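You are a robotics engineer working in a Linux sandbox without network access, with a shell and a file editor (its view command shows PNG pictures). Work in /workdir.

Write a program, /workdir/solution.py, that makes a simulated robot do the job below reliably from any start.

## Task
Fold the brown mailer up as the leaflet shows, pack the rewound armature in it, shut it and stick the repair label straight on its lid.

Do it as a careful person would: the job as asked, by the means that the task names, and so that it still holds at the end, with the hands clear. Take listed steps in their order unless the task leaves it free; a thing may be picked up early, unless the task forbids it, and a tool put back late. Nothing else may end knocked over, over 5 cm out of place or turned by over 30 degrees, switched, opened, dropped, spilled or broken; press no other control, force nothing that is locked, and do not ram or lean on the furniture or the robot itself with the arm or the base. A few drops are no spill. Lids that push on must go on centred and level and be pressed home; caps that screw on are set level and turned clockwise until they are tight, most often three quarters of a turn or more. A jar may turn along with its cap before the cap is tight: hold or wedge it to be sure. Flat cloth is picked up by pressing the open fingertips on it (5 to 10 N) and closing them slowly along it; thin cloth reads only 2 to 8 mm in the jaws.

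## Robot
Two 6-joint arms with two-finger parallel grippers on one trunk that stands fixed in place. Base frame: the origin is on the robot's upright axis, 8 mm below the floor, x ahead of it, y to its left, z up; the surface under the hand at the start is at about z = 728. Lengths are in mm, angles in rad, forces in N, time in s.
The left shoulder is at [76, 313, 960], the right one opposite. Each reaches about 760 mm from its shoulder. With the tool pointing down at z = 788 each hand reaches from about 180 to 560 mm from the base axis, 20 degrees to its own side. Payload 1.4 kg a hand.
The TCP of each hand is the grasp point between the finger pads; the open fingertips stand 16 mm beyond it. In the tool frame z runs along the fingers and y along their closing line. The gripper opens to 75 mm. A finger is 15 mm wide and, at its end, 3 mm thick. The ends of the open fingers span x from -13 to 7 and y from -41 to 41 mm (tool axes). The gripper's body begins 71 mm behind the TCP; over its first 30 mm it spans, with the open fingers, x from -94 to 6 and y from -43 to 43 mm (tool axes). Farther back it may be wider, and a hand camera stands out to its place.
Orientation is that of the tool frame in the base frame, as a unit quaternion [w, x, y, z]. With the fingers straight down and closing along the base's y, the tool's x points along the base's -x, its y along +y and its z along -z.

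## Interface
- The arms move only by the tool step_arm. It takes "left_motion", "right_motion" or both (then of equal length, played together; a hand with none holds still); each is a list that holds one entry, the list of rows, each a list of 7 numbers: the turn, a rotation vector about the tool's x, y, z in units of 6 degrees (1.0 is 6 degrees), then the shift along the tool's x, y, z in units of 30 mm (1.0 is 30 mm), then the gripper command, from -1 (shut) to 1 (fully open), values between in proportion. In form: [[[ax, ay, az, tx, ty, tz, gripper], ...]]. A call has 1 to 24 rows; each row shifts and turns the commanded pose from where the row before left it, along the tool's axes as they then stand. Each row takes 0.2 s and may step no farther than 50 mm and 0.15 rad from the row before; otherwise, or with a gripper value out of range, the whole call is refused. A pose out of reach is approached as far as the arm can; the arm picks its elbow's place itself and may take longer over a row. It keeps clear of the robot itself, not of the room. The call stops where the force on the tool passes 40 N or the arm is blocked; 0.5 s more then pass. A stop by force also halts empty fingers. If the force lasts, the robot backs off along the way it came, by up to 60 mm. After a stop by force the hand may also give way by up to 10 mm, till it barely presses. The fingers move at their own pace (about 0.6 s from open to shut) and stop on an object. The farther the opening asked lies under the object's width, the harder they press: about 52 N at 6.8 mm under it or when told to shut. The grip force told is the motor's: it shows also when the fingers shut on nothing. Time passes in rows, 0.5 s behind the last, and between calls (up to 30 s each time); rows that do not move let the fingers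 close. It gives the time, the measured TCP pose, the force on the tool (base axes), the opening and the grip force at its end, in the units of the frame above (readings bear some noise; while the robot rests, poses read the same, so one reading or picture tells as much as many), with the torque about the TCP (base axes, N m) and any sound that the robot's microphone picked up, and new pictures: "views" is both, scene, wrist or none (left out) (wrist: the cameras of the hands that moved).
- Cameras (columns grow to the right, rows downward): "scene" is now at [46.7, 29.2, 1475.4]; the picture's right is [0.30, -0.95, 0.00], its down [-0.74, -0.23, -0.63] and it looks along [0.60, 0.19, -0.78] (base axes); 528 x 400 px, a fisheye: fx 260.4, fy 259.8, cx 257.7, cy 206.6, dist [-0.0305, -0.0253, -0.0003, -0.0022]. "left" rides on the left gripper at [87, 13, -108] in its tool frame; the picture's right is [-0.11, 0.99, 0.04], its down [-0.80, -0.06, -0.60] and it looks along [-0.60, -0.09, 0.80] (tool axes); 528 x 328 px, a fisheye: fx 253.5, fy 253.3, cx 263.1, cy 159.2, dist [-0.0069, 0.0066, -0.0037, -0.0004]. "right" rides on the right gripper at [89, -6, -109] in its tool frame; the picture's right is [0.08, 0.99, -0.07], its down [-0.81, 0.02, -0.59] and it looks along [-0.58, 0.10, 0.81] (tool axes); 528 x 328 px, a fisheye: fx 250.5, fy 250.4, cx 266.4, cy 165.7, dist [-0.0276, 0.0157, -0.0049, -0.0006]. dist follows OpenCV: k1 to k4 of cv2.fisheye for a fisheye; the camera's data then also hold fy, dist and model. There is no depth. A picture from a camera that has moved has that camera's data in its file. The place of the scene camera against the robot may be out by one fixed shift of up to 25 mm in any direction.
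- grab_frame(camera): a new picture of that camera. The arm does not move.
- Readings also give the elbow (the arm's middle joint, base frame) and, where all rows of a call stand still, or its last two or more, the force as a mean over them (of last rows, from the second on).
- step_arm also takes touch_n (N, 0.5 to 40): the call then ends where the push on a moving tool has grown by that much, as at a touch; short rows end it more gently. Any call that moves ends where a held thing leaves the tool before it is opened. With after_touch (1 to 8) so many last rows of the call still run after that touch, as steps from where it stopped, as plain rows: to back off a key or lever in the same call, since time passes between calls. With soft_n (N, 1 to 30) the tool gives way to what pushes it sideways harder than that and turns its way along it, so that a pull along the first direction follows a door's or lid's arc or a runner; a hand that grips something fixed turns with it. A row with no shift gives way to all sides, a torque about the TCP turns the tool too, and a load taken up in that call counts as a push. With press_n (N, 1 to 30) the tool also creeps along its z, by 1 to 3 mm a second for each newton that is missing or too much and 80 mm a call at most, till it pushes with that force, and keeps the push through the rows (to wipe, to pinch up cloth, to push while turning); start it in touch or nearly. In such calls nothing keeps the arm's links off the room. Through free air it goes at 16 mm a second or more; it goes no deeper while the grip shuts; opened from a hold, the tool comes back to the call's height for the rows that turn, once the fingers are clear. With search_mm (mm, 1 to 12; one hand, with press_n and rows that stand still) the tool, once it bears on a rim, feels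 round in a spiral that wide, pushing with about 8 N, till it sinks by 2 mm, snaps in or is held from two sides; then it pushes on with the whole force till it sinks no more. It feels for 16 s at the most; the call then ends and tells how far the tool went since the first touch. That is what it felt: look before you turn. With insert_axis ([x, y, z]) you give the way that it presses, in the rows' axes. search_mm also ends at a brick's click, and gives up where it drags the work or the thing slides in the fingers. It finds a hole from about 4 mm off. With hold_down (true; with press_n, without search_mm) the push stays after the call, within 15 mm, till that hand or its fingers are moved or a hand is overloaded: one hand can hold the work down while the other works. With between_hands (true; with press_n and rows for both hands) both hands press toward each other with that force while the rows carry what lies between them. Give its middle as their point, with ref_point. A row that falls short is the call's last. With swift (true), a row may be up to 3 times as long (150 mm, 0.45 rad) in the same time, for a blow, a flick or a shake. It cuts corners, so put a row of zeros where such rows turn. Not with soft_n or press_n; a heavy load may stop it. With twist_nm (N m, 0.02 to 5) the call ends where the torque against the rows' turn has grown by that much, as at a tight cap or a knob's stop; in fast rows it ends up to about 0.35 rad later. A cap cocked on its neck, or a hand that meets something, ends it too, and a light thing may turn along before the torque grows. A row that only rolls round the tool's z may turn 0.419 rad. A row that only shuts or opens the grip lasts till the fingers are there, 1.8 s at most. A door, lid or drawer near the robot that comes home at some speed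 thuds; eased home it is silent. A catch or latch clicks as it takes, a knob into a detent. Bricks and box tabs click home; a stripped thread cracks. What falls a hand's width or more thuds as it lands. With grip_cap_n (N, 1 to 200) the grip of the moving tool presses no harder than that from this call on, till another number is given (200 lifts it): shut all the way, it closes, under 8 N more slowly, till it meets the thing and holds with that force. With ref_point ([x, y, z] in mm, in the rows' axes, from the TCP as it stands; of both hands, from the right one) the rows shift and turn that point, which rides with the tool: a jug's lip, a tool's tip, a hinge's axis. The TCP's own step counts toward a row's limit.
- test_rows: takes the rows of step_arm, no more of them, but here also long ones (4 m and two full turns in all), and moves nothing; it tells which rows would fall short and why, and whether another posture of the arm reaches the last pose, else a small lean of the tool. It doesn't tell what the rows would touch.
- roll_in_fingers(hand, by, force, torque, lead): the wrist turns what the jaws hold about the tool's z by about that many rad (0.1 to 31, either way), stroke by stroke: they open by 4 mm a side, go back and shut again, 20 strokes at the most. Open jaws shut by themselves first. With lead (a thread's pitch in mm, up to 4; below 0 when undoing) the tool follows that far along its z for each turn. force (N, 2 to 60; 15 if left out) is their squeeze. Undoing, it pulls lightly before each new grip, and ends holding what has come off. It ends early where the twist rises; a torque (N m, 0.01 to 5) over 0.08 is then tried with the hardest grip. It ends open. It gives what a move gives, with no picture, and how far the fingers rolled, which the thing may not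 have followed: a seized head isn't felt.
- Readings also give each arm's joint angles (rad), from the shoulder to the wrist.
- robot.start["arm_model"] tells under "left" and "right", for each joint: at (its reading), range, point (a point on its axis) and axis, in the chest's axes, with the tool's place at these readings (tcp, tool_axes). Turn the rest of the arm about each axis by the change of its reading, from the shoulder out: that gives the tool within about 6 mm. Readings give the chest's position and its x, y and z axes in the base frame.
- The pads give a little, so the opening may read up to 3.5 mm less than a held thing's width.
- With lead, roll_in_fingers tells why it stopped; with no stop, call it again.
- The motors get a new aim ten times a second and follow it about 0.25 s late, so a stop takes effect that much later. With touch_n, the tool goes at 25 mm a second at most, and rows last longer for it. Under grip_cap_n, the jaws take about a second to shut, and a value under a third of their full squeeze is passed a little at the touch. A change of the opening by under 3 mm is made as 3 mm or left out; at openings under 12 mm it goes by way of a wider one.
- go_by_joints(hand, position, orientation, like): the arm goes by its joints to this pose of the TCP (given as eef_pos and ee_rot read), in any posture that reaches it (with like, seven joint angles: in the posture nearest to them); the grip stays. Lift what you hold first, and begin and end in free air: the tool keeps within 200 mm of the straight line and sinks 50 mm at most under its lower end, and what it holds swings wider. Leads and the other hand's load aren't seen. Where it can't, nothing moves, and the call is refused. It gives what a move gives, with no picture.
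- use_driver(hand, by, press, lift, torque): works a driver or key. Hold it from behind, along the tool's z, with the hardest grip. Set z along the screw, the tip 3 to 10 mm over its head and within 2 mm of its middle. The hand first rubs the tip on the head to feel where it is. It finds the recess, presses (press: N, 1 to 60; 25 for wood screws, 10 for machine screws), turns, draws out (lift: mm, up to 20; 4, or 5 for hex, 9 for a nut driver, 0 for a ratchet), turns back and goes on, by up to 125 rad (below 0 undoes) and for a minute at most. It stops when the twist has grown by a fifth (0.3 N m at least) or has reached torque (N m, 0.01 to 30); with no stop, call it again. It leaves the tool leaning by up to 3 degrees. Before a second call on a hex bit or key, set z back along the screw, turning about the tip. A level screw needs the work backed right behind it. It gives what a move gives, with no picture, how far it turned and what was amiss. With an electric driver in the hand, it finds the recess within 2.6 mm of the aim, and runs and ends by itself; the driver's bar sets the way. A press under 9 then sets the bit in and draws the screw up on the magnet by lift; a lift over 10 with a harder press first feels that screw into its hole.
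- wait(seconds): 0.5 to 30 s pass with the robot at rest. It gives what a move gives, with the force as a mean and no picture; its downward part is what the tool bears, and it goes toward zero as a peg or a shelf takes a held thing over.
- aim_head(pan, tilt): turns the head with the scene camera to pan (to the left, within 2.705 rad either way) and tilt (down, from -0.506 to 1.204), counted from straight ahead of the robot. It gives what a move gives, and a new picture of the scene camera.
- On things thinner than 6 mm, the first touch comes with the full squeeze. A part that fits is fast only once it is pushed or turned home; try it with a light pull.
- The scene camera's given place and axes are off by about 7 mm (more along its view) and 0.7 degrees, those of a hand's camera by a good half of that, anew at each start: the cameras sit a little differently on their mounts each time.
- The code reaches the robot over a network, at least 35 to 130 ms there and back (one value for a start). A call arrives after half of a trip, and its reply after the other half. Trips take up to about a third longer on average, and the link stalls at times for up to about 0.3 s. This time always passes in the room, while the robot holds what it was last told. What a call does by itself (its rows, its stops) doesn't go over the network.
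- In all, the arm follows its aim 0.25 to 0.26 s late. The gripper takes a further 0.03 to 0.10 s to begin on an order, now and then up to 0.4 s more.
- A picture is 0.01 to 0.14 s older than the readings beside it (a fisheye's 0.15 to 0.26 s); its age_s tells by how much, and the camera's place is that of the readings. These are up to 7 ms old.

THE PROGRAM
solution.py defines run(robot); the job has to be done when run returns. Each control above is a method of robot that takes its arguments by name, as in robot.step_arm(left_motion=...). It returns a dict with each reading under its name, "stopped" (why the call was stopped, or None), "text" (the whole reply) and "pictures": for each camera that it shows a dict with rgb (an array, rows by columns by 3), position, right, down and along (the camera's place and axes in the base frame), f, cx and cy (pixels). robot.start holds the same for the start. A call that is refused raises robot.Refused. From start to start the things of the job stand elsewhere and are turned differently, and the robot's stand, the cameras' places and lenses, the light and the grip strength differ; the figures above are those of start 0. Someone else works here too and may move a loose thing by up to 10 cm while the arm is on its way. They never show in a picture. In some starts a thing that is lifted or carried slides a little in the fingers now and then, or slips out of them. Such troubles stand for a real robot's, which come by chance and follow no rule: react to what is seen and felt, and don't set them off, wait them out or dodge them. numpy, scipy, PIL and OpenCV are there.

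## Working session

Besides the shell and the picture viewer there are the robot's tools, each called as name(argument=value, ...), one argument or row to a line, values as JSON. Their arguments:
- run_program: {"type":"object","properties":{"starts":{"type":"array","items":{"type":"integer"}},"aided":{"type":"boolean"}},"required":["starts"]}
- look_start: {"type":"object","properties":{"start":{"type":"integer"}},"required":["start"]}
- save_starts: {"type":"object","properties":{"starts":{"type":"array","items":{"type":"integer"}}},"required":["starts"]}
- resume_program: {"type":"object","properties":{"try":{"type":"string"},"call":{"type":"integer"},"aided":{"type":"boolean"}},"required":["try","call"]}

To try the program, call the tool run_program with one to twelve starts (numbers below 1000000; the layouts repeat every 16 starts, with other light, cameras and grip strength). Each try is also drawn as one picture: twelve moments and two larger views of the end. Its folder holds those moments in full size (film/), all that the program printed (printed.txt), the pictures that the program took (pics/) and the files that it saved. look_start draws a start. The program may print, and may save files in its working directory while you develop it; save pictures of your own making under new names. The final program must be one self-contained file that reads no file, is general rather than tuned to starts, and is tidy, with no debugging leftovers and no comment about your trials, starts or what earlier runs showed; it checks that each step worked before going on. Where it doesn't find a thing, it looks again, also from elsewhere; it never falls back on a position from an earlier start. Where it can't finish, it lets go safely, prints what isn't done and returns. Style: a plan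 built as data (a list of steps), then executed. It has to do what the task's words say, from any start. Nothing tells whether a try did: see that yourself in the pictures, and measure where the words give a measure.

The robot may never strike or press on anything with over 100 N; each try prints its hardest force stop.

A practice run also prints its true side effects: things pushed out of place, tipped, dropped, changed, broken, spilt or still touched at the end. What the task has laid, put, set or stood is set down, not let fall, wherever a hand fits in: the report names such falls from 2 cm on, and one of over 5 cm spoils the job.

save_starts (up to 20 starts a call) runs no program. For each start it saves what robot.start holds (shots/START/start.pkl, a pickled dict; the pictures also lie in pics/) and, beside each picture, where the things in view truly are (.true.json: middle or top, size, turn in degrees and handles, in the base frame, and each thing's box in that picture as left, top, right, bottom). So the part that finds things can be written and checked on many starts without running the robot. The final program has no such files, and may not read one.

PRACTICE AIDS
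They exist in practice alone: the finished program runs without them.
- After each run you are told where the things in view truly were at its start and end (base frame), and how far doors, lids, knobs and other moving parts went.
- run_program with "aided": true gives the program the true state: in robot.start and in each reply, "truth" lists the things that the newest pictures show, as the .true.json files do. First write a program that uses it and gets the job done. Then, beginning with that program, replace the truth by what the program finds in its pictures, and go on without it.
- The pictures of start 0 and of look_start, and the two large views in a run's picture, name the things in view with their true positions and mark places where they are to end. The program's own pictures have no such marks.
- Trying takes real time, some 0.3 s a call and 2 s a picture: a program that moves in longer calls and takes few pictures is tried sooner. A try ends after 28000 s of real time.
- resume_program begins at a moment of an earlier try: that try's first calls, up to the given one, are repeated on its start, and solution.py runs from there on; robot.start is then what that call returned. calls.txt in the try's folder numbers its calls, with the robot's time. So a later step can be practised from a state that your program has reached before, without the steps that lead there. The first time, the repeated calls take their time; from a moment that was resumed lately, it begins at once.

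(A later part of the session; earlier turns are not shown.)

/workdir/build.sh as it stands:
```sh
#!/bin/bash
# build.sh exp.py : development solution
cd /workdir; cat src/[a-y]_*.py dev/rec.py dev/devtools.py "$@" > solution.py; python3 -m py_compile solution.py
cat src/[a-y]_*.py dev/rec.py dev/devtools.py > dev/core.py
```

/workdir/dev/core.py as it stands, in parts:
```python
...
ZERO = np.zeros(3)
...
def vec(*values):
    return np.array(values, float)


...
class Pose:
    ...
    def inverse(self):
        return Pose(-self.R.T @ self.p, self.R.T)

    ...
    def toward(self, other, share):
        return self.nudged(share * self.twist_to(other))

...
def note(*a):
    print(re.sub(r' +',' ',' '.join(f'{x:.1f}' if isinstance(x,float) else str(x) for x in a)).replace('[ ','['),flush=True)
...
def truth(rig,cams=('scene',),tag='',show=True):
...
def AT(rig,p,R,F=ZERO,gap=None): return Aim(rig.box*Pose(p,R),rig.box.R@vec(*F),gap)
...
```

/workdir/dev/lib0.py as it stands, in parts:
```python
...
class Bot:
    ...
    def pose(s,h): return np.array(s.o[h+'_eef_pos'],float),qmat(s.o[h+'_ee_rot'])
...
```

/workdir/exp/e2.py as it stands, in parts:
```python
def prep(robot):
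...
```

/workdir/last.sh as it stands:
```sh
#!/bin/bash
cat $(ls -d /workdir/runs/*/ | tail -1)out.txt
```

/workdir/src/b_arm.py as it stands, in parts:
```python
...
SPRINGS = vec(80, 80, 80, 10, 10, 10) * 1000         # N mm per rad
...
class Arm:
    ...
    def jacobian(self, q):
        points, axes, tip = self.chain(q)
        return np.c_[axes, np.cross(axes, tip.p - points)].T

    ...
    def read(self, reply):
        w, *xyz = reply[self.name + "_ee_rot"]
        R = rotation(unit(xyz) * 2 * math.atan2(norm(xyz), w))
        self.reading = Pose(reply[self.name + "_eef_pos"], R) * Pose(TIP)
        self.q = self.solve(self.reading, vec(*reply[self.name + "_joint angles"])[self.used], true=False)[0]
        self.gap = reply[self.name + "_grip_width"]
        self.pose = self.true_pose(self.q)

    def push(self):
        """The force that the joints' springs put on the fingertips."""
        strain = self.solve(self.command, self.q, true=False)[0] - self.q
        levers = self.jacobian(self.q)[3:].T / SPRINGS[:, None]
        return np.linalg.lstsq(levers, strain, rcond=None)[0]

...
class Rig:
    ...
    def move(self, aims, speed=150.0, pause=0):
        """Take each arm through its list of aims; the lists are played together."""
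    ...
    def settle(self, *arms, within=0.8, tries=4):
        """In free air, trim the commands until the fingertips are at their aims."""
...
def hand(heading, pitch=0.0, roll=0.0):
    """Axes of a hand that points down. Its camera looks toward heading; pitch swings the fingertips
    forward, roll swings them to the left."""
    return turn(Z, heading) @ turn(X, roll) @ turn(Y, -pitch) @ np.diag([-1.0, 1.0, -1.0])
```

```bash
cd /workdir && cat src/a_base.py src/b_arm.py
```

```text
"""Fold a roll-end mailer, pack an armature in it, shut it and label its lid.

Lengths are in mm, forces in N; angles are in degrees unless they are joint angles or rotation vectors.
The mailer's own frame has its origin on the bench under the middle of its floor, x along its length,
y toward the lid and z up.
"""
import math
from collections import namedtuple

import cv2
import numpy as np
from scipy import ndimage
from scipy.optimize import least_squares

X, Y, Z = np.eye(3)
ZERO = np.zeros(3)


class Trouble(Exception):
    """A step did not work."""


# ---------------------------------------------------------------- geometry

def vec(*values):
    return np.array(values, float)


def norm(v):
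    return float(np.linalg.norm(v))


def unit(v):
    return np.asarray(v, float) / norm(v)


def sin(degrees):
    return math.sin(math.radians(degrees))


def cos(degrees):
    return math.cos(math.radians(degrees))


def bearing(v):
    return math.degrees(math.atan2(v[1], v[0]))


def wrap(degrees, period=360.0):
    return (degrees + period / 2) % period - period / 2


def rotation(rotvec):
    return cv2.Rodrigues(np.asarray(rotvec, float))[0]


def rotvec(matrix):
    """Rotation vector of a matrix, exact also for very small turns."""
    half = vec(matrix[2, 1] - matrix[1, 2], matrix[0, 2] - matrix[2, 0], matrix[1, 0] - matrix[0, 1]) / 2
    sine, cosine = norm(half), (np.trace(matrix) - 1) / 2
    if cosine < -0.9:
        return cv2.Rodrigues(np.ascontiguousarray(matrix))[0].ravel()
    return half * math.atan2(sine, cosine) / sine if sine > 1e-12 else half


def turn(axis, degrees):
    return rotation(unit(axis) * math.radians(degrees))


class Pose:
    """A frame: its origin p and its axes, the columns of R."""

    def __init__(self, p=ZERO, R=np.eye(3)):
        self.p, self.R = np.array(p, float), np.array(R, float)

    def __call__(self, points):
        return np.asarray(points, float) @ self.R.T + self.p

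    def __mul__(self, other):
        return Pose(self(other.p), self.R @ other.R)

    def inverse(self):
        return Pose(-self.R.T @ self.p, self.R.T)

    def nudged(self, twist):
        """Turned about its origin by twist[:3] and shifted by twist[3:]."""
        return Pose(self.p + twist[3:], rotation(twist[:3]) @ self.R)

    def twist_to(self, other):
        return np.r_[rotvec(other.R @ self.R.T), other.p - self.p]

    def toward(self, other, share):
        return self.nudged(share * self.twist_to(other))

    @property
    def yaw(self):
        return bearing(self.R[:, 0])


def flat_pose(x, y, z, yaw):
    return Pose((x, y, z), turn(Z, yaw))


def hinge(point, axis, degrees):
    """The motion of turning about a line."""
    R = turn(axis, degrees)
    return Pose(np.asarray(point, float) - R @ point, R)


# ---------------------------------------------------------------- the arms

TIP = vec(0, 0, 16)                                  # the fingertips, from the TCP
SPRINGS = vec(80, 80, 80, 10, 10, 10) * 1000         # N mm per rad
STICTION = np.radians([0.15, 0.33, 0.25, 0.23, 0.32, 0.2])
LINK_MASSES = vec(1.47, 0.98, 0.47, 0.4, 0.6)
# How far each term of an arm's error is expected to be from nothing.
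ERROR_TERMS = {
    "zero": vec(0.01, 0.015, 0.015, 0.06, 0.05, 0.05),
    "sag": vec(0.001, 0.002, 0.002, 0.006, 0.006, 0.006),
    "play": vec(0.001, 0.001, 0.001, 0.003, 0.003, 0.004),
    "shift": vec(15, 15, 15),
    "stand": vec(0.008, 0.008, 0.004, 3, 3, 3),
    "camera": vec(0.006, 0.006, 0.006, 3, 3, 3),
}

# Where the fingertips are to be, the force that they are to exert there and their opening.
Aim = namedtuple("Aim", "pose force gap", defaults=(ZERO, None))


class Arm:
    """Kinematics of one arm, with the errors between its readings and where it truly is."""

    def __init__(self, name, start):
        model = start["arm_model"][name]
        used = [i for i, (low, high) in enumerate(model["range"]) if high > low]
        chest = vec(*start["chest position"])
        self.name, self.used = name, used
        self.side = 1 if name == "left" else -1
        self.rest = vec(*model["at"])[used]
        self.low, self.high = np.array(model["range"])[used].T
        self.points = np.array(model["point"])[used] + chest
        self.axes = np.array([unit(model["axis"][i]) for i in used])
        u, _, v = np.linalg.svd(np.array(model["tool_axes"]).T)
        self.tool = Pose(model["tcp"] + chest, u @ v) * Pose(TIP)
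        self.errors = {key: 0 * spread for key, spread in ERROR_TERMS.items()}
        self.q = self.rest.copy()
        self.read(start)
        self.command = self.reading
        self.aim = Aim(self.pose, ZERO, 75.0)
        self.aim_q = self.q.copy()
        self.lead = np.zeros(6)
        self.trim = np.zeros(6)

    def chain(self, q):
        """Joint points, joint axes and the fingertips' pose by the maker's model."""
        R, t, points, axes = np.eye(3), ZERO, [], []
        for point, axis, angle in zip(self.points, self.axes, q - self.rest):
            points.append(R @ point + t)
            axes.append(R @ axis)
            R = R @ rotation(axis * angle)
            t = points[-1] - R @ point
        return np.array(points), np.array(axes), Pose(t, R) * self.tool

    def jacobian(self, q):
        points, axes, tip = self.chain(q)
        return np.c_[axes, np.cross(axes, tip.p - points)].T

    def posture(self, q):
        """What the errors depend on: gravity's torque on each joint and the joints' rates per shift of the tool."""
        points, axes, tip = self.chain(q)
        middles = np.vstack([(points[1:4] + points[2:5]) / 2, points[5], tip((-40, 0, -96))])
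        moments = np.array([LINK_MASSES[max(j - 1, 0):] @ (middles[max(j - 1, 0):] - points[j]) for j in range(6)])
        torque = 0.00981 * (axes[:, 1] * moments[:, 0] - axes[:, 0] * moments[:, 1])
        return torque, np.linalg.pinv(np.c_[axes, np.cross(axes, tip.p - points)].T)[:, 3:]

    def true_pose(self, q, errors=None, posture=None):
        """Where the fingertips truly are at the joint readings q."""
        e = errors or self.errors
        torque, rates = posture or self.posture(q)
        tip = self.chain(q + e["zero"] + e["sag"] * torque + e["play"] * np.tanh(torque / 0.05))[2]
        # The shift fades where the arm is nearly stretched.
        shift = e["shift"] * min(1.0, 0.1 / (np.abs(rates @ e["shift"]).max() + 1e-9))
        lean = rotation(e["stand"][:3])
        return Pose(self.points[0] + lean @ (tip.p - self.points[0]) + e["stand"][3:] + shift, lean @ tip.R)

    def solve(self, pose, q, true=True):
        """Joint readings near q that give the pose, and whether they do."""
        weights = vec(200, 200, 200, 1, 1, 1)
        for _ in range(40):
            miss = (self.true_pose(q) if true else self.chain(q)[2]).twist_to(pose) * weights
            if norm(miss) < 0.02:
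                break
            J = self.jacobian(q) * weights[:, None]
            step = np.linalg.solve(J.T @ J + 20 * np.eye(6), J.T @ miss)
            last, q = q, q + step * min(1.0, 0.3 / np.abs(step).max())
            if true:
                q = np.clip(q, np.maximum(self.low + 0.02, (-9, -9, 0.45, -9, -9, -9)), self.high - 0.02)
            if np.abs(q - last).max() < 1e-5:
                break
        return q, norm(miss) < 1.0

    def read(self, reply):
        w, *xyz = reply[self.name + "_ee_rot"]
        R = rotation(unit(xyz) * 2 * math.atan2(norm(xyz), w))
        self.reading = Pose(reply[self.name + "_eef_pos"], R) * Pose(TIP)
        self.q = self.solve(self.reading, vec(*reply[self.name + "_joint angles"])[self.used], true=False)[0]
        self.gap = reply[self.name + "_grip_width"]
        self.pose = self.true_pose(self.q)

    def push(self):
        """The force that the joints' springs put on the fingertips."""
        strain = self.solve(self.command, self.q, true=False)[0] - self.q
        levers = self.jacobian(self.q)[3:].T / SPRINGS[:, None]
        return np.linalg.lstsq(levers, strain, rcond=None)[0]

    def row_to(self, aim):
        """Make aim the arm's aim; gives the row that commands it."""
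        q, reached = self.solve(aim.pose, self.aim_q)
        if not reached:
            note("unreached", self.name, aim.pose.p, np.degrees(q), self.true_pose(q).twist_to(aim.pose)[3:])
        self.lead = np.clip(self.lead + 2 * (q - self.aim_q), -STICTION, STICTION)
        self.trim = self.trim * math.exp(-norm(q - self.aim_q) / 0.15)
        self.aim, self.aim_q = aim, q
        strained = q + self.lead + self.trim + self.jacobian(q)[3:].T @ aim.force / SPRINGS
        step = self.command.inverse() * self.chain(np.clip(strained, self.low + 0.01, self.high - 0.01))[2]
        step = Pose(TIP) * step * Pose(-TIP)
        spin = rotvec(step.R)
        share = min(1.0, 0.149 / (norm(spin) + 1e-9), 49.5 / (norm(step.p) + 1e-9))
        self.command = self.command * Pose(-TIP) * Pose(share * step.p, rotation(share * spin)) * Pose(TIP)
        return [float(v) for v in (*(share * spin / math.radians(6)), *(share * step.p / 30), aim.gap / 37.5 - 1)]


class Rig:
    """Both arms, moved by aims."""

    def __init__(self, robot):
        self.robot = robot
        self.left, self.right = self.arms = [Arm(name, robot.start) for name in ("left", "right")]
        self.heard = ""

    def take(self, reply):
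        for arm in self.arms:
            arm.read(reply)
        self.heard += reply["text"]
        return reply

    def move(self, aims, speed=150.0, pause=0):
        """Take each arm through its list of aims; the lists are played together."""
        aims = {arm: [path] if isinstance(path, Aim) else list(path) for arm, path in aims.items()}
        last = {arm: arm.aim for arm in aims}
        steps = []
        for k in range(max(map(len, aims.values()))):
            goal = {arm: path[min(k, len(path) - 1)] for arm, path in aims.items()}
            goal = {arm: aim._replace(gap=last[arm].gap) if aim.gap is None else aim for arm, aim in goal.items()}
            count = max(self.rows_between(last[arm], goal[arm], speed) for arm in aims)
            for share in np.arange(1, count + 1) / count:
                steps.append({arm: Aim(last[arm].pose.toward(aim.pose, share),
                                       last[arm].force + share * (aim.force - last[arm].force),
                                       last[arm].gap + share * (aim.gap - last[arm].gap)) for arm, aim in goal.items()})
            last = goal
        steps += [last] * pause
        for first in range(0, len(steps), 24):
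            rows = {arm.name + "_motion": [[arm.row_to(step[arm]) for step in steps[first:first + 24]]] for arm in aims}
            reply = self.take(self.robot.step_arm(**rows))
            if reply["stopped"] or "short by" in reply["text"]:
                note("STOPPED", reply["stopped"], [l for l in reply["text"].split("\n") if "short by" in l])
                for arm in aims:
                    self.rebase(arm)
                raise Trouble("an arm was stopped on its way")

    @staticmethod
    def rows_between(a, b, speed):
        twist = a.pose.twist_to(b.pose)
        way = max(norm(twist[3:]), 240 * norm(twist[:3]), abs(b.gap - a.gap))
        return max(1, math.ceil(way / (0.2 * speed)), math.ceil(norm(b.force - a.force) / 3))

    @staticmethod
    def rebase(arm):
        """After a stop the command lies where the tool got to."""
        arm.command, arm.aim_q = arm.reading, arm.q.copy()
        arm.aim = Aim(arm.pose, ZERO, arm.aim.gap)
        arm.lead, arm.trim = np.zeros(6), np.zeros(6)

    def jump(self, arm, pose):
        """Go by the joints through free air; the command is then known exactly."""
        q, _ = arm.solve(pose, vec(0, 0.5, 1.5, 1.0, 1.57, 0))
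        command = arm.chain(q)[2]
        spin = rotvec(command.R)
        quaternion = [math.cos(norm(spin) / 2), *(unit(spin) * math.sin(norm(spin) / 2))]
        like = np.zeros(7)
        like[arm.used] = q
        self.take(self.robot.go_by_joints(hand=arm.name, position=command(-TIP).tolist(),
                                          orientation=[float(v) for v in quaternion], like=like.tolist()))
        self.rebase(arm)
        arm.command, arm.aim_q, arm.aim = command, q, arm.aim._replace(pose=pose)

    def settle(self, *arms, within=0.8, tries=4):
        """In free air, trim the commands until the fingertips are at their aims."""
        for _ in range(tries):
            off = [arm for arm in arms if norm(arm.pose.p - arm.aim.pose.p) > within]
            if not off:
                return
            for arm in off:
                arm.trim = np.clip(arm.trim + 0.7 * (arm.aim_q - arm.q), -0.03, 0.03)
            self.move({arm: arm.aim for arm in off})


def hand(heading, pitch=0.0, roll=0.0):
    """Axes of a hand that points down. Its camera looks toward heading; pitch swings the fingertips
    forward, roll swings them to the left."""
    return turn(Z, heading) @ turn(X, roll) @ turn(Y, -pitch) @ np.diag([-1.0, 1.0, -1.0])
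```

```bash
cd /workdir && cat src/c_mailer.py src/d_vision.py dev/devtools.py dev/rec.py exp/e2.py exp/e4.py
```

```text
# ---------------------------------------------------------------- the mailer

CARD = 3.0                                           # thickness
FRONT_Y, BACK_Y, LID_Y, TUCK_Y, END_Y = -46.4, 46.4, 105.4, 195.2, 247.4
WING_X, EAR_X, OUTER_X, TOP_X, INNER_X, END_X = 87.0, 95.0, 98.2, 157.3, 164.0, 221.5
WALL = 58.5                                          # from a wall's crease to its upper edge

# A panel hangs on its parent by a crease through point along axis. Its outline runs clockwise in the flat blank.
Panel = namedtuple("Panel", "parent point axis outline")


def mirrored(outline):
    return [(-x, y) for x, y in reversed(outline)]


def make_panels():
    def whole(half):
        return half + mirrored(half)

    panels = {
        "floor": Panel(None, (0, 0), X, whole([(OUTER_X, BACK_Y), (OUTER_X, FRONT_Y)])),
        "front": Panel("floor", (0, FRONT_Y), -X,
                       whole([(EAR_X, FRONT_Y), (EAR_X, -104.8), (11, -104.8), (8, -97.5), (2, -94.3)])),
        "back": Panel("floor", (0, BACK_Y), X, whole([(EAR_X, LID_Y), (EAR_X, BACK_Y)])),
        "lid": Panel("back", (0, LID_Y), X, whole([(WING_X, TUCK_Y), (WING_X, LID_Y)])),
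        "tuck": Panel("lid", (0, TUCK_Y), X,
                      whole([(60, END_Y), (69, 245.5), (76, 241), (81, 234), (83, 226), (83, TUCK_Y)])),
    }
    right = {
        "outer": ("floor", OUTER_X, [(OUTER_X, 48), (TOP_X, 48), (TOP_X, -48), (OUTER_X, -48)]),
        "top": ("outer", TOP_X, [(TOP_X, 44), (INNER_X, 44), (INNER_X, -44), (TOP_X, -44)]),
        "inner": ("top", INNER_X, [(INNER_X, 43.8), (END_X, 41.5), (END_X, -41.5), (INNER_X, -43.8)]),
        "front ear": ("front", EAR_X, [(EAR_X, -49.5), (133, -49.5), (136.5, -53), (136.5, -87.5), (111, -102.3),
                                       (EAR_X, -103)]),
        "back ear": ("back", EAR_X, [(EAR_X, 103), (111, 102.3), (136.5, 87.5), (136.5, 53), (133, 49.5),
                                     (EAR_X, 49.5)]),
        "wing": ("lid", WING_X, [(WING_X, 187.5), (137, 171), (137, 146), (129, 134.5), (119, 123.5), (108, 115),
                                 (97, 110), (WING_X, 108)]),
    }
    for side in (1, -1):
        for name, (parent, x, outline) in right.items():
            panels[name, side] = Panel((parent, side) if parent in right else parent, (side * x, 0), -side * Y,
                                       outline if side > 0 else mirrored(outline))
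    return panels


PANELS = make_panels()


def panel_poses(folds):
    """For each panel the motion that takes it from the flat blank to its place; folds holds the creases' angles."""
    poses = {None: Pose()}
    for name, panel in PANELS.items():
        poses[name] = poses[panel.parent] * hinge((*panel.point, CARD / 2), panel.axis, folds.get(name, 0.0))
    del poses[None]
    return poses


def edge_marks(name, step=4.0):
    """Points along a panel's outline in the flat blank, their outward normals, and which lie on a free edge."""
    outline = np.array(PANELS[name].outline, float)
    points, normals = [], []
    for a, b in zip(outline, np.roll(outline, -1, axis=0)):
        count = int(norm(b - a) // step)
        points += [a + (b - a) * (k + 0.5) / count for k in range(count)]
        normals += [unit((a[1] - b[1], b[0] - a[0]))] * count
    points, normals = np.array(points), np.array(normals)
    free = [all(cv2.pointPolygonTest(np.float32(panel.outline), tuple(map(float, beyond)), False) < 0
                for panel in PANELS.values()) for beyond in points + 4 * normals]
    return np.c_[points, np.full(len(points), CARD / 2)], np.c_[normals, np.zeros(len(points))], np.array(free)


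MARKS = {name: edge_marks(name) for name in PANELS}
BLANK_POINTS = np.vstack([points[free] for points, _, free in MARKS.values()])
BLANK_NORMALS = np.vstack([normals[free] for _, normals, free in MARKS.values()])


# ---------------------------------------------------------------- pictures

class View:
    """A picture, and the pose (right, down, along) of the camera that took it."""

    def __init__(self, picture):
        self.rgb = np.ascontiguousarray(picture["rgb"])
        self.smooth = cv2.GaussianBlur(self.rgb.astype(np.float32), (0, 0), 0.6)
        self.focus, self.middle = vec(picture["f"], picture["fy"]), vec(picture["cx"], picture["cy"])
        self.lens = np.r_[np.asarray(picture["dist"])[::-1], 1.0]
        u, _, v = np.linalg.svd(np.c_[picture["right"], picture["down"], picture["along"]])
        self.pose = self.told = Pose(picture["position"], u @ v)

    def project(self, points, pose=None):
        pose = pose or self.pose
        local = (np.asarray(points, float) - pose.p) @ pose.R
        across = np.hypot(local[..., 0], local[..., 1]) + 1e-9
        angle = np.arctan2(across, local[..., 2])
        radius = angle * np.polyval(self.lens, np.minimum(angle, 1.3) ** 2)
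        return self.middle + self.focus * local[..., :2] * (radius / across)[..., None]

    def rays(self, pixels):
        flat = (np.asarray(pixels, float) - self.middle) / self.focus
        angle = radius = np.linalg.norm(flat, axis=-1, keepdims=True) + 1e-9
        for _ in range(12):
            angle = radius / np.polyval(self.lens, np.minimum(angle, 1.3) ** 2)
        return np.concatenate([flat * np.sin(angle) / radius, np.cos(angle)], axis=-1) @ self.pose.R.T

    def on_level(self, pixels, z):
        rays = self.rays(pixels)
        return self.pose.p + rays * (z - self.pose.p[2]) / rays[..., 2:]

    def sample(self, pixels, image=None):
        pixels = np.asarray(pixels, np.float32)
        return cv2.remap(self.smooth if image is None else image, pixels[..., 0], pixels[..., 1], cv2.INTER_LINEAR)


def redness(colours):
    """Above zero on brown card, below on the green bench."""
    return (colours[..., 0] - colours[..., 1]) / (colours[..., 0] + colours[..., 1] + 10)


def peak_of(scores):
    """For each row the place of its highest score, between the columns, and whether that is a true peak."""
    best = scores.argmax(axis=1)
    rows, k = np.arange(len(best)), np.clip(best, 1, scores.shape[1] - 2)
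    before, at, after = scores[rows, k - 1], scores[rows, k], scores[rows, k + 1]
    return k + np.clip((before - after) / (2 * (before - 2 * at + after) - 1e-9), -0.5, 0.5), k == best


def across_edges(view, pose, points, normals, along):
    """The pixels of edge points and the unit directions in the picture that lead outward across the edge."""
    pixels = view.project(points, pose)
    tangents = view.project(points + along, pose) - pixels
    across = np.c_[-tangents[:, 1], tangents[:, 0]] / (np.linalg.norm(tangents, axis=1, keepdims=True) + 1e-9)
    outward = ((view.project(points + normals, pose) - pixels) * across).sum(axis=1)
    return pixels, across * np.sign(outward)[:, None]


# A camera's pose in the mailer's frame, the weights of a twist away from it, and the share of the outline found.
Sighting = namedtuple("Sighting", "pose weights found")


def sight_blank(view, box, reaches=(25, 15, 8, 4, 3)):
    """Fit the camera's pose to the outline of the flat blank, which is expected at box."""
    pose = guess = box.inverse() * view.pose
    for reach in reaches:
        # An edge that faces the camera shows down to the bench; any other ends at the card's top.
        facing = ((pose.p - BLANK_POINTS) * BLANK_NORMALS).sum(axis=1) > 0
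        points = BLANK_POINTS + np.where(facing, -CARD / 2, CARD / 2)[:, None] * Z
        pixels, across = across_edges(view, pose, points, BLANK_NORMALS, np.cross(BLANK_NORMALS, Z))
        steps = np.arange(-reach - 3, reach + 3.01, 0.5)
        colours = view.sample(pixels[:, None] + steps[None, :, None] * across[:, None])
        red, light, tint = redness(colours), colours.max(axis=2), colours[..., 0] - colours[..., 1]
        card_to_bench = (red[:, :-12] > -0.02) & (red[:, 12:] < -0.06) & (light[:, :-12] > 70) & (light[:, 12:] > 55)
        scores = np.where(card_to_bench, tint[:, 4:-8] - tint[:, 8:-4], 0)
        place, good = peak_of(scores)
        good &= scores.max(axis=1) > 10
        edges = (pixels + (steps[6] + 0.5 * place)[:, None] * across)[good]

        def misses(twist):
            moved = pose.nudged(twist)
            return np.r_[((view.project(points[good], moved) - edges) * across[good]).sum(axis=1),
                         guess.twist_to(moved) / (0.1, 0.1, 0.1, 30, 30, 30)]

        fit = least_squares(misses, np.zeros(6), loss="cauchy", f_scale=max(0.5, reach / 5),
                            x_scale=(0.01, 0.01, 0.01, 2, 2, 2))
        pose = pose.nudged(fit.x)
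    spread = 0.3 * np.linalg.pinv(fit.jac.T @ fit.jac) + np.diag(vec(0.0015, 0.0015, 0.0015, 0.4, 0.4, 0.4) ** 2)
    return Sighting(pose, np.linalg.cholesky(np.linalg.inv(spread)).T, np.sum(abs(fit.fun[:-6]) < 1) / len(points))


# One look at the blank by a hand's camera: the joint readings, the camera's told place on the hand, what it saw.
Shot = namedtuple("Shot", "arm q mount sighting")


def mounted(tip, mount, error):
    return tip * mount.nudged(error)


def calibrate(arms, shots, touches, box, box_spread=(20, 20, 20, 3)):
    """Fit the arms' errors and the blank's pose to the shots, and to touches (arm, q, height) of the fingertips."""
    spreads = np.concatenate(list(ERROR_TERMS.values()))
    cuts = np.cumsum([len(spread) for spread in ERROR_TERMS.values()])[:-1]
    postures = [shot.arm.posture(shot.q) for shot in shots]

    def unpack(x):
        errors = {arm: dict(zip(ERROR_TERMS, np.split(part * spreads, cuts)))
                  for arm, part in zip(arms, np.split(x[4:], len(arms)))}
        return flat_pose(*(np.r_[box.p, box.yaw] + x[:4] * box_spread)), errors

    def misses(x):
        place, errors = unpack(x)
        out = [x]
        for (arm, q, mount, sighting), posture in zip(shots, postures):
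            camera = mounted(arm.true_pose(q, errors[arm], posture), mount, errors[arm]["camera"])
            out.append(sighting.weights @ sighting.pose.twist_to(place.inverse() * camera))
        for arm, q, height in touches:
            out.append([(lowest_point(arm.true_pose(q, errors[arm]))[2] - place.p[2] - height) / 0.3])
        return np.concatenate(out)

    fit = least_squares(misses, np.zeros(4 + len(arms) * len(spreads)), loss="soft_l1", f_scale=2.0, max_nfev=12)
    place, errors = unpack(fit.x)
    for arm in arms:
        arm.errors = errors[arm]
    return place, float(np.sqrt(np.mean(fit.fun[len(fit.x):] ** 2)))


def lowest_point(tip):
    corners = tip([(x, y, 0) for x in (-4, 6) for y in (-3, 3)])
    return corners[corners[:, 2].argmin()]


import sys, pickle, re, traceback
np.set_printoptions(precision=1, suppress=True, linewidth=200)
def note(*a):
    print(re.sub(r' +',' ',' '.join(f'{x:.1f}' if isinstance(x,float) else str(x) for x in a)).replace('[ ','['),flush=True)
def dev_start(robot):
    sys.stdout=open('out.txt','w',buffering=1)
    return Rec(robot)
SHORT={'front wall':'F','back wall':'B','lid':'lid','tuck flap':'tuck'}
for s_ in ('left','right'):
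    for a_,b_ in (('outer wall','o'),('wall top','t'),('inner wall','i'),('front ear','fe'),('back ear','be'),('lid wing','w')): SHORT[s_+' '+a_]=s_[0].upper()+b_
def truth(rig,cams=('scene',),tag='',show=True):
    T={}; rig.robot.tag=tag
    for c in cams:
        for t in rig.robot.grab_frame(camera=c).get('truth',[]): T[t['name']]=t
    rig.robot.tag=''
    m=T.get('brown mailer'); ang={SHORT[n[13:]]:int(t['now']) for n,t in T.items() if 'now' in t}
    box=flat_pose(m['centre'][0],m['centre'][1],m['centre'][2]-1.4,m['yaw']) if m else None
    snd=re.findall(r'^.*(?:sound|heard).*$',rig.heard,re.M); rig.heard=''
    if show: note(f'#{rig.robot.n}',tag,(m['centre'],m['yaw'],m['tilt']) if m else '',' '.join(f'{k}={v}' for k,v in sorted(ang.items()) if v),*snd)
    return box,ang,T
def dev_rig(robot,start):
    robot=dev_start(robot); rig=Rig(robot); errs,p,yaw=pickle.load(open(f'/workdir/cal/{start}.pkl','rb'))
    for a,e in zip(rig.arms,errs): a.errors=e; a.read(robot.start); rig.rebase(a)
    rig.box=flat_pose(*p,yaw); return rig
def AT(rig,p,R,F=ZERO,gap=None): return Aim(rig.box*Pose(p,R),rig.box.R@vec(*F),gap)
def where(rig,a): return f"{a.name[0]} {(rig.box.inverse()*a.pose).p} F{rig.box.R.T@a.push()}"
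import pickle as _pk
class Rec:
    """development wrapper: logs every call and reply"""
    def __init__(s,r):
        s._r=r; s.start=r.start; s.Refused=r.Refused; s.n=0; s.tag=''
        s.f=open('log.pkl','wb'); _pk.dump(('start',{},r.start,''),s.f); s.f.flush()
    def __getattr__(s,name):
        f=getattr(s._r,name)
        def g(**kw):
            s.n+=1
            o=f(**kw); _pk.dump((name,kw,o,s.tag),s.f); s.f.flush(); return o
        return g
def prep(robot):
    rig=dev_rig(robot,7); L,R=rig.arms
    rig.robot.aim_head(pan=0,tilt=1.15)
    spots={L:vec(-125,30,4),R:vec(125,30,4)}; Hs={L:hand(-25,-3),R:hand(25,-3)}
    for a in (L,R): rig.jump(a,Pose(rig.box(spots[a])+40*Z,Hs[a]))
    rig.move({a:[Aim(Pose(rig.box(spots[a])+20*Z,Hs[a]),ZERO,0),Aim(Pose(rig.box(spots[a]),Hs[a])),Aim(Pose(rig.box(spots[a]),Hs[a]),-4*Z)] for a in (L,R)},60)
    for goal in (flat_pose(355,20,723,-90),):
        spots={a:rig.box.inverse()(a.pose.p) for a in (L,R)}
        b0=rig.box; rig.box=goal
        P=lambda a,s:b0.toward(goal,s)(spots[a])
        rig.move({a:[Aim(Pose(P(a,s),Hs[a]),4*(-Z+.75*unit(P(a,s+.01)-P(a,s)))) for s in (0,.33,.66,1)] for a in (L,R)},50); note(where(rig,L),where(rig,R))
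        rig.move({a:Aim(Pose(a.pose.p,Hs[a]),-4*Z) for a in (L,R)})
    rig.move({a:[Aim(Pose(a.pose.p,Hs[a])),Aim(Pose(a.pose.p+40*Z,Hs[a]))] for a in (L,R)},60); b,_,_=truth(rig); rig.box=flat_pose(*b.p[:2],723,b.yaw)
    return rig
def run(robot):
    rig=prep(robot); L,R=rig.arms; at=lambda *a,**k:AT(rig,*a,**k)
    HL=hand(0,30); x=55; hold=(-70,30,5)
    def pad(p,H,F=ZERO): return at(vec(*p)-H@vec(0,37.5,0),H,F,75)
    def padpos(): return rig.box.inverse()(R.pose((0,37.5,0)))
    rig.move({R:pad((x,-112,40),hand(180,0,-8)),L:at((-70,30,40),HL,gap=75)})
    rig.move({L:[at(hold,HL),at(hold,HL,(0,0,-22))]},60); note(where(rig,L))
    for HR,f0 in ((hand(180,0,-6),6),(hand(180,0,-6),12)):
        rig.move({R:[pad((x,-113,20),HR),pad((x,-113,0),HR),pad((x,-113,0),HR,(0,0,-2))],L:at(hold,HL,(0,0,-22))},60)
        for y in (-97,-85): rig.move({R:pad((x,y,0),HR,(0,0,-2))},30); note(padpos(),where(rig,R))
        p0=padpos()
        for fz in (-2,3,5,8,11,14,17):
            rig.move({R:pad(p0,HR,(0,f0,fz)),L:at(hold,HL,(0,-f0/2,-22))},30); note(fz,padpos(),where(rig,R)); _,A,_=truth(rig,('right',))
            if A.get('F',0)>25 or padpos()[1]>-80: break
        if A.get('F',0)>5: break
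    else: return
    def arc(a,r,f=0,t=0,off=0):
        u=vec(0,-cos(a),sin(a)); n=vec(0,sin(a),cos(a))
        return pad(vec(x,FRONT_Y,1.5)+r*u-off*n,HR,-f*u+t*n)
    rig.move({R:arc(45,58,3,2),L:at(hold,HL,(0,0,-22))},30); note(padpos(),where(rig,R)); truth(rig,('right',))
    rig.move({R:arc(55,50,0,2,3)},30); note(padpos(),where(rig,R)); truth(rig,('right',))
    last=55
    for top in (60,90,110,130):
        rig.move({R:[arc(a,45,0,2,1.5) for a in np.linspace(last,top,5)]},50); note(top,padpos(),where(rig,R)); _,A,_=truth(rig,('right',))
        if not A.get('F'): return
        for last in (top-15,top-30,top-50)[:1+(top>60)*2]:
            rig.move({R:arc(last,45,0,0,3)},50); note(padpos(),where(rig,R)); truth(rig,('right',),'back')
    for i in range(2): rig.robot.wait(seconds=10); truth(rig,('right','scene'))
```

View /workdir/start0/pics/000_scene.png

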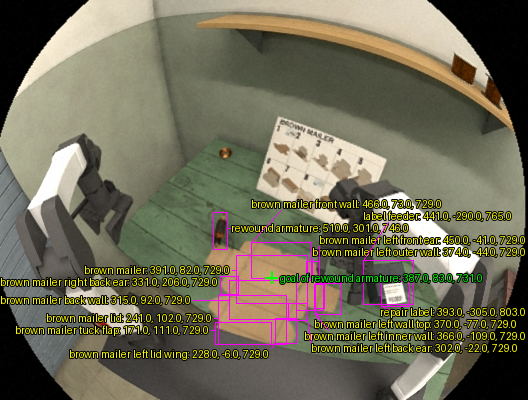

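```bash
cd /workdir && ./last.sh; ls runs/013_start7 runs/013_start7/pics runs/013_start7/film; cat dev/geo.py dev/mont.py
```

```text
l [-126.6 39.6 1.7] F[-0.4 1.8 -4. ] r [122.4 25.8 1.8] F[-1.1 -1.9 -3.8]
#8 ([350.0, 20.0, 725.0], -88.0, 0) 
l [-73. 21.5 2.2] F[0.4 0.2 -23.1]
[56.5 -106.5 -0.4] r [56.5 -69.1 2.2] F[0.4 1.3 -2.6]
[56.1 -102.6 -0.8] r [56.1 -65.1 0.8] F[0.7 2.5 -2.8]
-2 [55.7 -101.2 -0.2] r [55.5 -64. 3.9] F[-0.4 5.8 -1.9]
#15 ([350.0, 20.0, 725.0], -87.0, 0) 
3 [57.6 -98.8 1.1] r [57.4 -61.6 5.8] F[-0.8 5. 2.4]
#17 ([352.0, 19.0, 725.0], -87.0, 0) F=1
5 [58.9 -96.9 3.3] r [58.6 -59.7 8.2] F[-1. 4.9 3.2]
#19 ([353.0, 19.0, 725.0], -86.0, 0) F=3
8 [61.5 -94.6 6.2] r [61.1 -57.4 11.5] F[-1.5 4.5 4.6]
#21 ([355.0, 18.0, 725.0], -85.0, 0) 
11 [66.6 -88.1 7.7] r [65.2 -51.1 14. ] F[-2.9 2.5 6.9]
#23 ([355.0, 18.0, 725.0], -85.0, 0) 
14 [72. -85.2 14.3] r [70.3 -48.3 21.1] F[-3.8 2.4 6. ]
#25 ([355.0, 18.0, 725.0], -85.0, 0) 
17 [73.5 -76.2 24.2] r [72.3 -39.6 32.2] F[-4. 1.8 4.3]
#27 ([355.0, 18.0, 725.0], -85.0, 0) 
[56.3 -109.9 -0.7] r [56.1 -72.5 1.7] F[0.6 1.7 -2.6]
[56.1 -103.5 -0.8] r [55.9 -66.1 0.7] F[0.7 2.5 -2.9]
-2 [59.2 -87.2 -0.2] r [58.9 -50.3 6.2] F[-1.6 8.8 -0.9]
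#32 ([360.0, 17.0, 725.0], -82.0, 0) F=1
3 [64.9 -80. 3.3] r [64.5 -43.3 10.5] F[-2.5 7.3 2.8]
#34 ([365.0, 16.0, 724.0], -80.0, 0) F=3
5 [67. -76.9 6. ] r [66.6 -40.3 13.8] F[-3.2 6.8 3.1]
#36 ([367.0, 15.0, 725.0], -78.0, 0) F=6
[64.2 -75.5 34.6] r [64.2 -38.4 40. ] F[-2.8 -0.4 5.2]
#38 ([369.0, 15.0, 725.0], -78.0, 0) 
[65.7 -76. 40.8] r [65.7 -38.7 45.1] F[-1.7 0.5 0.6]
#40 ([369.0, 15.0, 725.0], -78.0, 0) 
60 [65.9 -69. 41.5] r [65.9 -31.7 45.8] F[-1.5 0.8 -0.2]
#42 ([369.0, 15.0, 725.0], -78.0, 0) 
runs/013_start7:
calls.txt
film
film.png
log.pkl
out.txt
pics
printed.txt
solution.py

runs/013_start7/film:
00_0s.png
01_1s.png
02_6s.png
03_6s.png
04_11s.png
05_17s.png
06_22s.png
07_27s.png
08_33s.png
09_33s.png
10_38s.png
11_40s.png

runs/013_start7/pics:
000_left.json
000_left.png
000_right.json
000_right.png
000_scene.json
000_scene.png
001_scene.json
001_scene.png
009_scene.json
009_scene.png
017_right.json
017_right.png
020_right.json
020_right.png
022_right.json
022_right.png
024_right.json
024_right.png
026_right.json
026_right.png
028_right.json
028_right.png
031_right.json
031_right.png
037_right.json
037_right.png
039_right.json
039_right.png
041_right.json
041_right.png
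043_right.json
043_right.png
046_right.json
046_right.png
048_right.json
048_right.png
import pickle,json,numpy as np,cv2
def load(s):
    d=pickle.load(open(f'/workdir/shots/{s}/start.pkl','rb'))
    T={}
    for c in ['scene','left','right']:
        for t in json.load(open(f'/workdir/shots/{s}/pics/000_{c}.true.json'))['things']: T[t['name']]=t
    return d,T
def project(p,P):
    P=np.asarray(P,float)-p['position']
    x,y,z=P@p['right'],P@p['down'],P@p['along']
    r=np.hypot(x,y)+1e-9; t=np.arctan2(r,z); k=p['dist']
    td=t*(1+k[0]*t**2+k[1]*t**4+k[2]*t**6+k[3]*t**8)
    return np.stack([p['cx']+p['f']*td*x/r,p['cy']+p['fy']*td*y/r],-1)
def ray(p,uv):
    uv=np.asarray(uv,float); a=(uv[...,0]-p['cx'])/p['f']; b=(uv[...,1]-p['cy'])/p['fy']
    td=np.hypot(a,b)+1e-9; t=td.copy(); k=p['dist']
    for _ in range(12): t=td/(1+k[0]*t**2+k[1]*t**4+k[2]*t**6+k[3]*t**8)
    s=np.sin(t)/td
    return (a*s)[...,None]*np.array(p['right'])+(b*s)[...,None]*np.array(p['down'])+np.cos(t)[...,None]*np.array(p['along'])
def onz(p,uv,z):
    d=ray(p,uv); return p['position']+d*((z-p['position'][2])/d[...,2:3])
import glob
def log(run):
    f=open(glob.glob(f'/workdir/runs/{run}*/log.pkl')[0],'rb'); out=[]
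    while True:
        try: out.append(pickle.load(f))
        except Exception: return out
import sys,cv2,numpy as np
# mont.py out cols scale files...   (wrist pictures are turned upright)
out,cols,sc=sys.argv[1],int(sys.argv[2]),float(sys.argv[3]); ims=[]
for f in sys.argv[4:]:
    im=cv2.imread(f)
    if f.endswith('left.png') or f.endswith('right.png'): im=im[::-1,::-1].copy()
    im=cv2.resize(im,None,fx=sc,fy=sc,interpolation=cv2.INTER_CUBIC if sc>1 else cv2.INTER_AREA)
    cv2.putText(im,f.split('/')[-1][:-4],(3,14),0,0.5,(0,255,255),1); ims.append(im)
H=max(i.shape[0] for i in ims);W=max(i.shape[1] for i in ims)
M=np.zeros((H*-(-len(ims)//cols),W*cols,3),np.uint8)
for k,i in enumerate(ims): M[k//cols*H:k//cols*H+i.shape[0],k%cols*W:k%cols*W+i.shape[1]]=i
cv2.imwrite(out,M)
```

```bash
cd /workdir && python3 dev/mont.py tmp/m.png 3 0.8 runs/013_start7/pics/0{17,22,24,26,28,31}_right.png
```

```text
(no output)
```

View /workdir/tmp/m.png

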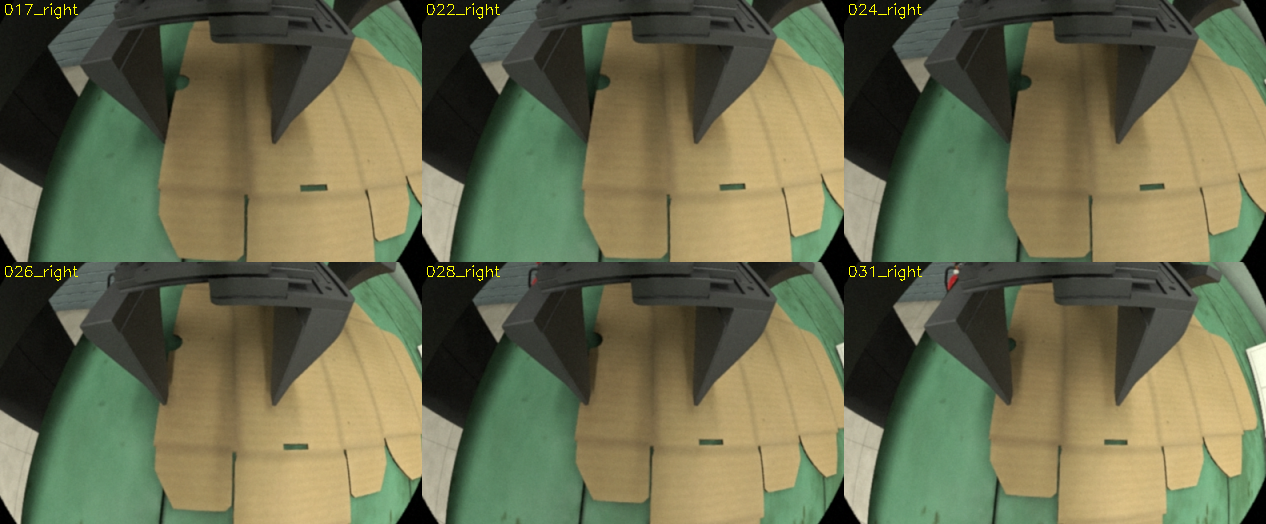

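```bash
cd /workdir && python3 - <<'E'
import re
s=open('src/b_arm.py').read()
s=s.replace('''# Where the fingertips are to be, the force that they are to exert there and their opening.
Aim = namedtuple("Aim", "pose force gap", defaults=(ZERO, None))''','''# Where the fingertips are to be, the force that they are to exert there, their opening, and a torque (N mm).
Aim = namedtuple("Aim", "pose force gap torque", defaults=(ZERO, None, ZERO))''')
s=s.replace("self.jacobian(q)[3:].T @ aim.force / SPRINGS","self.jacobian(q).T @ np.r_[aim.torque, aim.force] / SPRINGS")
s=s.replace("def move(self, aims, speed=150.0, pause=0):","def move(self, aims, speed=150.0, pause=0, **options):")
s=s.replace('''                steps.append({arm: Aim(last[arm].pose.toward(aim.pose, share),
                                       last[arm].force + share * (aim.force - last[arm].force),
                                       last[arm].gap + share * (aim.gap - last[arm].gap)) for arm, aim in goal.items()})''','''                steps.append({arm: between(last[arm], aim, share) for arm, aim in goal.items()})''')
s=s.replace("self.robot.step_arm(**rows)","self.robot.step_arm(**rows, **options)")
s=s.replace('''class Arm:
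''','''def between(a, b, share):
    return Aim(a.pose.toward(b.pose, share), *(u + share * (v - u) for u, v in zip(a[1:], b[1:])))


class Arm:
''')
open('src/b_arm.py','w').write(s)
E
cat > exp/e5.py <<'E'
def run(robot):
    rig=prep(robot); L,R=rig.arms; at=lambda *a,**k:AT(rig,*a,**k)
    x=40; H=hand(180,0,-3)
    def A(p,H,F,gap,half):   # finger A (toward +y) at p
        mid=vec(*p)+H@vec(0,half,0); a=at(mid,H,F,gap)
        return a._replace(torque=np.cross(rig.box(vec(*p))-a.pose.p,a.force))
    def tips(): return f"A{rig.box.inverse()(R.pose((0,-R.gap/2,0)))} B{rig.box.inverse()(R.pose((0,R.gap/2,0)))} F{rig.box.R.T@R.push()}"
    rig.move({R:at((x,-72,40),H,gap=75),L:at((-200,-40,60),hand(0,25),gap=75)})
    rig.move({R:at((x,-72,10),H)},60); rig.settle(R); note(tips())
    rig.move({R:[at((x,-72,1),H),at((x,-72,1),H,(0,0,-6))]},60); note(tips()); truth(rig,('right','left'))
    rig.move({R:at((x,-72,1),H,(0,0,-6),0)},400,pause=4,grip_cap_n=10); note(tips(),R.gap); truth(rig,('right','left'))
    pA=rig.box.inverse()(R.pose((0,-R.gap/2,0)))
    rig.move({R:A(pA,H,(0,0,-16),0,R.gap/2)},60); note(tips(),R.gap); truth(rig,('right','left'))
    for r in (5,12,20,30,40):
        rig.move({R:A(pA,hand(180,0,r),(0,0,-16),0,R.gap/2)},60); note(r,tips(),R.gap); truth(rig,('right','left'))
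    rig.move({R:R.aim._replace(gap=75)}); truth(rig,('right','left'))
E
./build.sh exp/e2.py exp/e5.py
```

```text
(no output)
```

run_program(
  starts=[7],
  aided=true,
)

```text
start 7: the program ran to its end; ended at 36 s after 41 calls; force stops 0; side effects: post box front is still touched; picture: runs/014_start7/film.png
truly, at the start (base frame, mm): brown mailer middle [335.0, 4.0, 724.0], turned -75.0 degrees; rewound armature middle [213.0, 337.0, 741.0], turned 52.0 degrees; brown mailer inside top [339.0, 5.0, 726.0], turned -75.0 degrees; repair label middle [413.0, -435.0, 798.0], turned -54.0 degrees; brown mailer left back ear middle [378.0, 134.0, 724.0], turned to 0.0 degrees (shut 90.0, open 0.0); brown mailer left outer wall middle [302.0, 128.0, 724.0], turned to -0.0 degrees (shut 90.0, open 0.0); brown mailer left wall top middle [294.0, 160.0, 724.0], turned to -0.0 degrees (shut 90.0, open 0.0); brown mailer left lid wing middle [453.0, 147.0, 724.0], turned to 0.0 degrees (shut 90.0, open 0.0); brown mailer left inner wall middle [286.0, 191.0, 724.0], turned to -0.0 degrees (shut 90.0, open 0.0); brown mailer back wall middle [408.0, 24.0, 724.0], turned to -0.0 degrees (shut 90.0, open 0.0); brown mailer right inner wall middle [383.0, -182.0, 724.0], turned to -0.0 degrees (shut 90.0, open 0.0); brown mailer left front ear middle [234.0, 97.0, 724.0], turned to -0.0 degrees (shut 90.0, open 0.0); brown mailer right wall top middle [375.0, -151.0, 724.0], turned to -0.0 degrees (shut 90.0, open 0.0); brown mailer lid middle [480.0, 42.0, 724.0], turned to -0.0 degrees (shut 90.0, open 0.0); brown mailer right outer wall middle [367.0, -119.0, 724.0], turned to -0.0 degrees (shut 90.0, open 0.0); brown mailer right front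 ear middle [292.0, -126.0, 724.0], turned to -0.0 degrees (shut 90.0, open 0.0)
truly, at the end (base frame, mm): brown mailer middle [370.0, 22.0, 725.0], turned -87.0 degrees; rewound armature middle [213.0, 337.0, 741.0], turned 52.0 degrees; brown mailer inside top [374.0, 22.0, 726.0], turned -87.0 degrees; repair label middle [413.0, -435.0, 798.0], turned -54.0 degrees; brown mailer front wall middle [294.0, 18.0, 725.0], turned to -0.1 degrees (shut 90.0, open 0.0); brown mailer left inner wall middle [359.0, 214.0, 725.0], turned to 0.0 degrees (shut 90.0, open 0.0); brown mailer right front ear middle [302.0, -97.0, 725.0], turned to 0.1 degrees (shut 90.0, open 0.0); brown mailer left wall top middle [361.0, 182.0, 725.0], turned to 0.0 degrees (shut 90.0, open 0.0); brown mailer left front ear middle [289.0, 132.0, 725.0], turned to 0.0 degrees (shut 90.0, open 0.0); brown mailer left outer wall middle [363.0, 150.0, 725.0], turned to -0.0 degrees (shut 90.0, open 0.0); brown mailer right outer wall middle [377.0, -106.0, 725.0], turned to 0.0 degrees (shut 90.0, open 0.0); brown mailer left back ear middle [438.0, 141.0, 725.0], turned to 0.0 degrees (shut 90.0, open 0.0); brown mailer back wall middle [446.0, 26.0, 725.0], turned to 0.0 degrees (shut 90.0, open 0.0); brown mailer right inner wall middle [381.0, -171.0, 725.0], turned to -0.0 degrees (shut 90.0, open 0.0); brown mailer left lid wing middle [514.0, 138.0, 725.0], turned to 0.0 degrees (shut 90.0, open 0.0); brown mailer lid middle [520.0, 30.0, 725.0], turned to 0.0 degrees (shut 90.0, open 0.0)
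truly, parts that move: brown mailer left back ear turns from 90 (shut) to 0 (open) degrees: 0 at the start, 0 to 0 on the way, 0 at the end; brown mailer left outer wall turns from 90 (shut) to 0 (open) degrees: -0 at the start, -0 to -0 on the way, -0 at the end; brown mailer left wall top turns from 90 (shut) to 0 (open) degrees: -0 at the start, -0 to -0 on the way, 0 at the end; brown mailer left lid wing turns from 90 (shut) to 0 (open) degrees: 0 at the start, 0 to 0 on the way, 0 at the end; brown mailer left inner wall turns from 90 (shut) to 0 (open) degrees: -0 at the start, -0 to -0 on the way, 0 at the end; brown mailer back wall turns from 90 (shut) to 0 (open) degrees: -0 at the start, -0 to -0 on the way, 0 at the end; brown mailer right inner wall turns from 90 (shut) to 0 (open) degrees: -0 at the start, -0 to -0 on the way, -0 at the end; brown mailer left front ear turns from 90 (shut) to 0 (open) degrees: -0 at the start, -0 to -0 on the way, 0 at the end
```

```bash
cd /workdir && ./last.sh
```

```text
l [-125.7 38.6 1.7] F[-0.5 1.8 -4. ] r [120.9 26.3 2. ] F[-1.2 -1.8 -4.2]
#8 ([351.0, 20.0, 725.0], -88.0, 0) 
A[40.1 -34.9 10.8] B[40.1 -109.7 6.9] F[-0.1 0. 1.3]
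A[37.9 -35.7 3. ] B[38. -110.5 -0.6] F[0.4 0.4 -5.8]
#17 ([351.0, 20.0, 725.0], -88.0, 0) 
A[37.7 -82.3 2.1] B[37.7 -82.3 2.1] F[0.7 1.5 -7. ] 0.0
#20 ([370.0, 22.0, 725.0], -87.0, 0) 
A[36.1 -85.5 1.8] B[36.1 -85.5 1.8] F[0. 0.8 -14.5] 0.0
#23 ([370.0, 22.0, 725.0], -87.0, 0) 
5 A[37.2 -83.4 1.5] B[37.2 -83.4 1.5] F[-0. -0.2 -16. ] 0.0
#26 ([370.0, 22.0, 725.0], -87.0, 0) 
12 A[36.9 -83. 1.3] B[36.9 -83. 1.3] F[0. -0.2 -16. ] 0.0
#29 ([370.0, 22.0, 725.0], -87.0, 0) 
20 A[36.8 -82.4 1. ] B[36.8 -82.4 1. ] F[-0. -0.1 -16.1] 0.0
#32 ([370.0, 22.0, 725.0], -87.0, 0) 
30 A[36.4 -81.2 0.3] B[36.4 -81.2 0.3] F[0. -0.3 -15.7] 0.0
#35 ([370.0, 22.0, 725.0], -87.0, 0) 
unreached right [270.1 -20.5 725.1] [44.8 73.7 53.1 86.9 65.8 -52.3] [-1.2 -1.2 1.4]
unreached right [270.1 -20.5 725.1] [44.4 76.5 48.8 86.9 64.5 -53.6] [-10.9 -10.6 11.9]
40 A[35.6 -80.7 -0.9] B[35.6 -80.7 -0.9] F[-0.8 0.1 -17.9] 0.0
#38 ([370.0, 22.0, 725.0], -87.0, 0) 
unreached right [270.1 -20.5 725.1] [44.4 76.5 48.8 86.9 64.5 -53.6] [-10.9 -10.6 11.9]
unreached right [270.1 -20.5 725.1] [44.4 76.5 48.8 86.9 64.5 -53.6] [-10.9 -10.6 11.9]
unreached right [270.1 -20.5 725.1] [44.4 76.5 48.8 86.9 64.5 -53.6] [-10.9 -10.6 11.9]
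#41 ([370.0, 22.0, 725.0], -87.0, 0) 
```

```bash
cd /workdir && cat > exp/e5.py <<'E'
def run(robot):
    rig=prep(robot); L,R=rig.arms; at=lambda *a,**k:AT(rig,*a,**k)
    x=40; H=hand(180,0,-3)
    def A(p,H,F,gap,half,sh=1):   # finger A (toward +y) at p
        mid=vec(*p)+H@vec(0,half,0); a=at(mid,H,F,gap)
        return a._replace(torque=sh*np.cross(rig.box(vec(*p))-a.pose.p,a.force))
    def tips(): return f"A{rig.box.inverse()(R.pose((0,-R.gap/2,0)))} B{rig.box.inverse()(R.pose((0,R.gap/2,0)))} F{rig.box.R.T@R.push()}"
    rig.move({R:at((x,-72,40),H,gap=75),L:at((-200,-40,60),hand(0,25),gap=75)})
    rig.move({R:at((x,-72,10),H)},60); rig.settle(R); note(tips())
    rig.move({R:[at((x,-72,1),H),A((x,-34.5,2.5),H,(0,0,-22),75,37.5,.8)]},60); note(tips())
    rig.move({R:R.aim._replace(gap=0)},400,pause=4,grip_cap_n=8); note(tips(),R.gap); truth(rig,('right','left'))
    pA=rig.box.inverse()(R.pose((0,-R.gap/2,0)))
    for r in (5,12,20,30):
        if R.gap<50: return
        rig.move({R:A(pA,hand(180,0,r),(0,0,-22),0,R.gap/2)},60); note(r,tips(),R.gap); truth(rig,('right','left'))
    rig.move({R:R.aim._replace(gap=75)}); truth(rig,('right','left'))
E
./build.sh exp/e2.py exp/e5.py
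```

```text
(no output)
```

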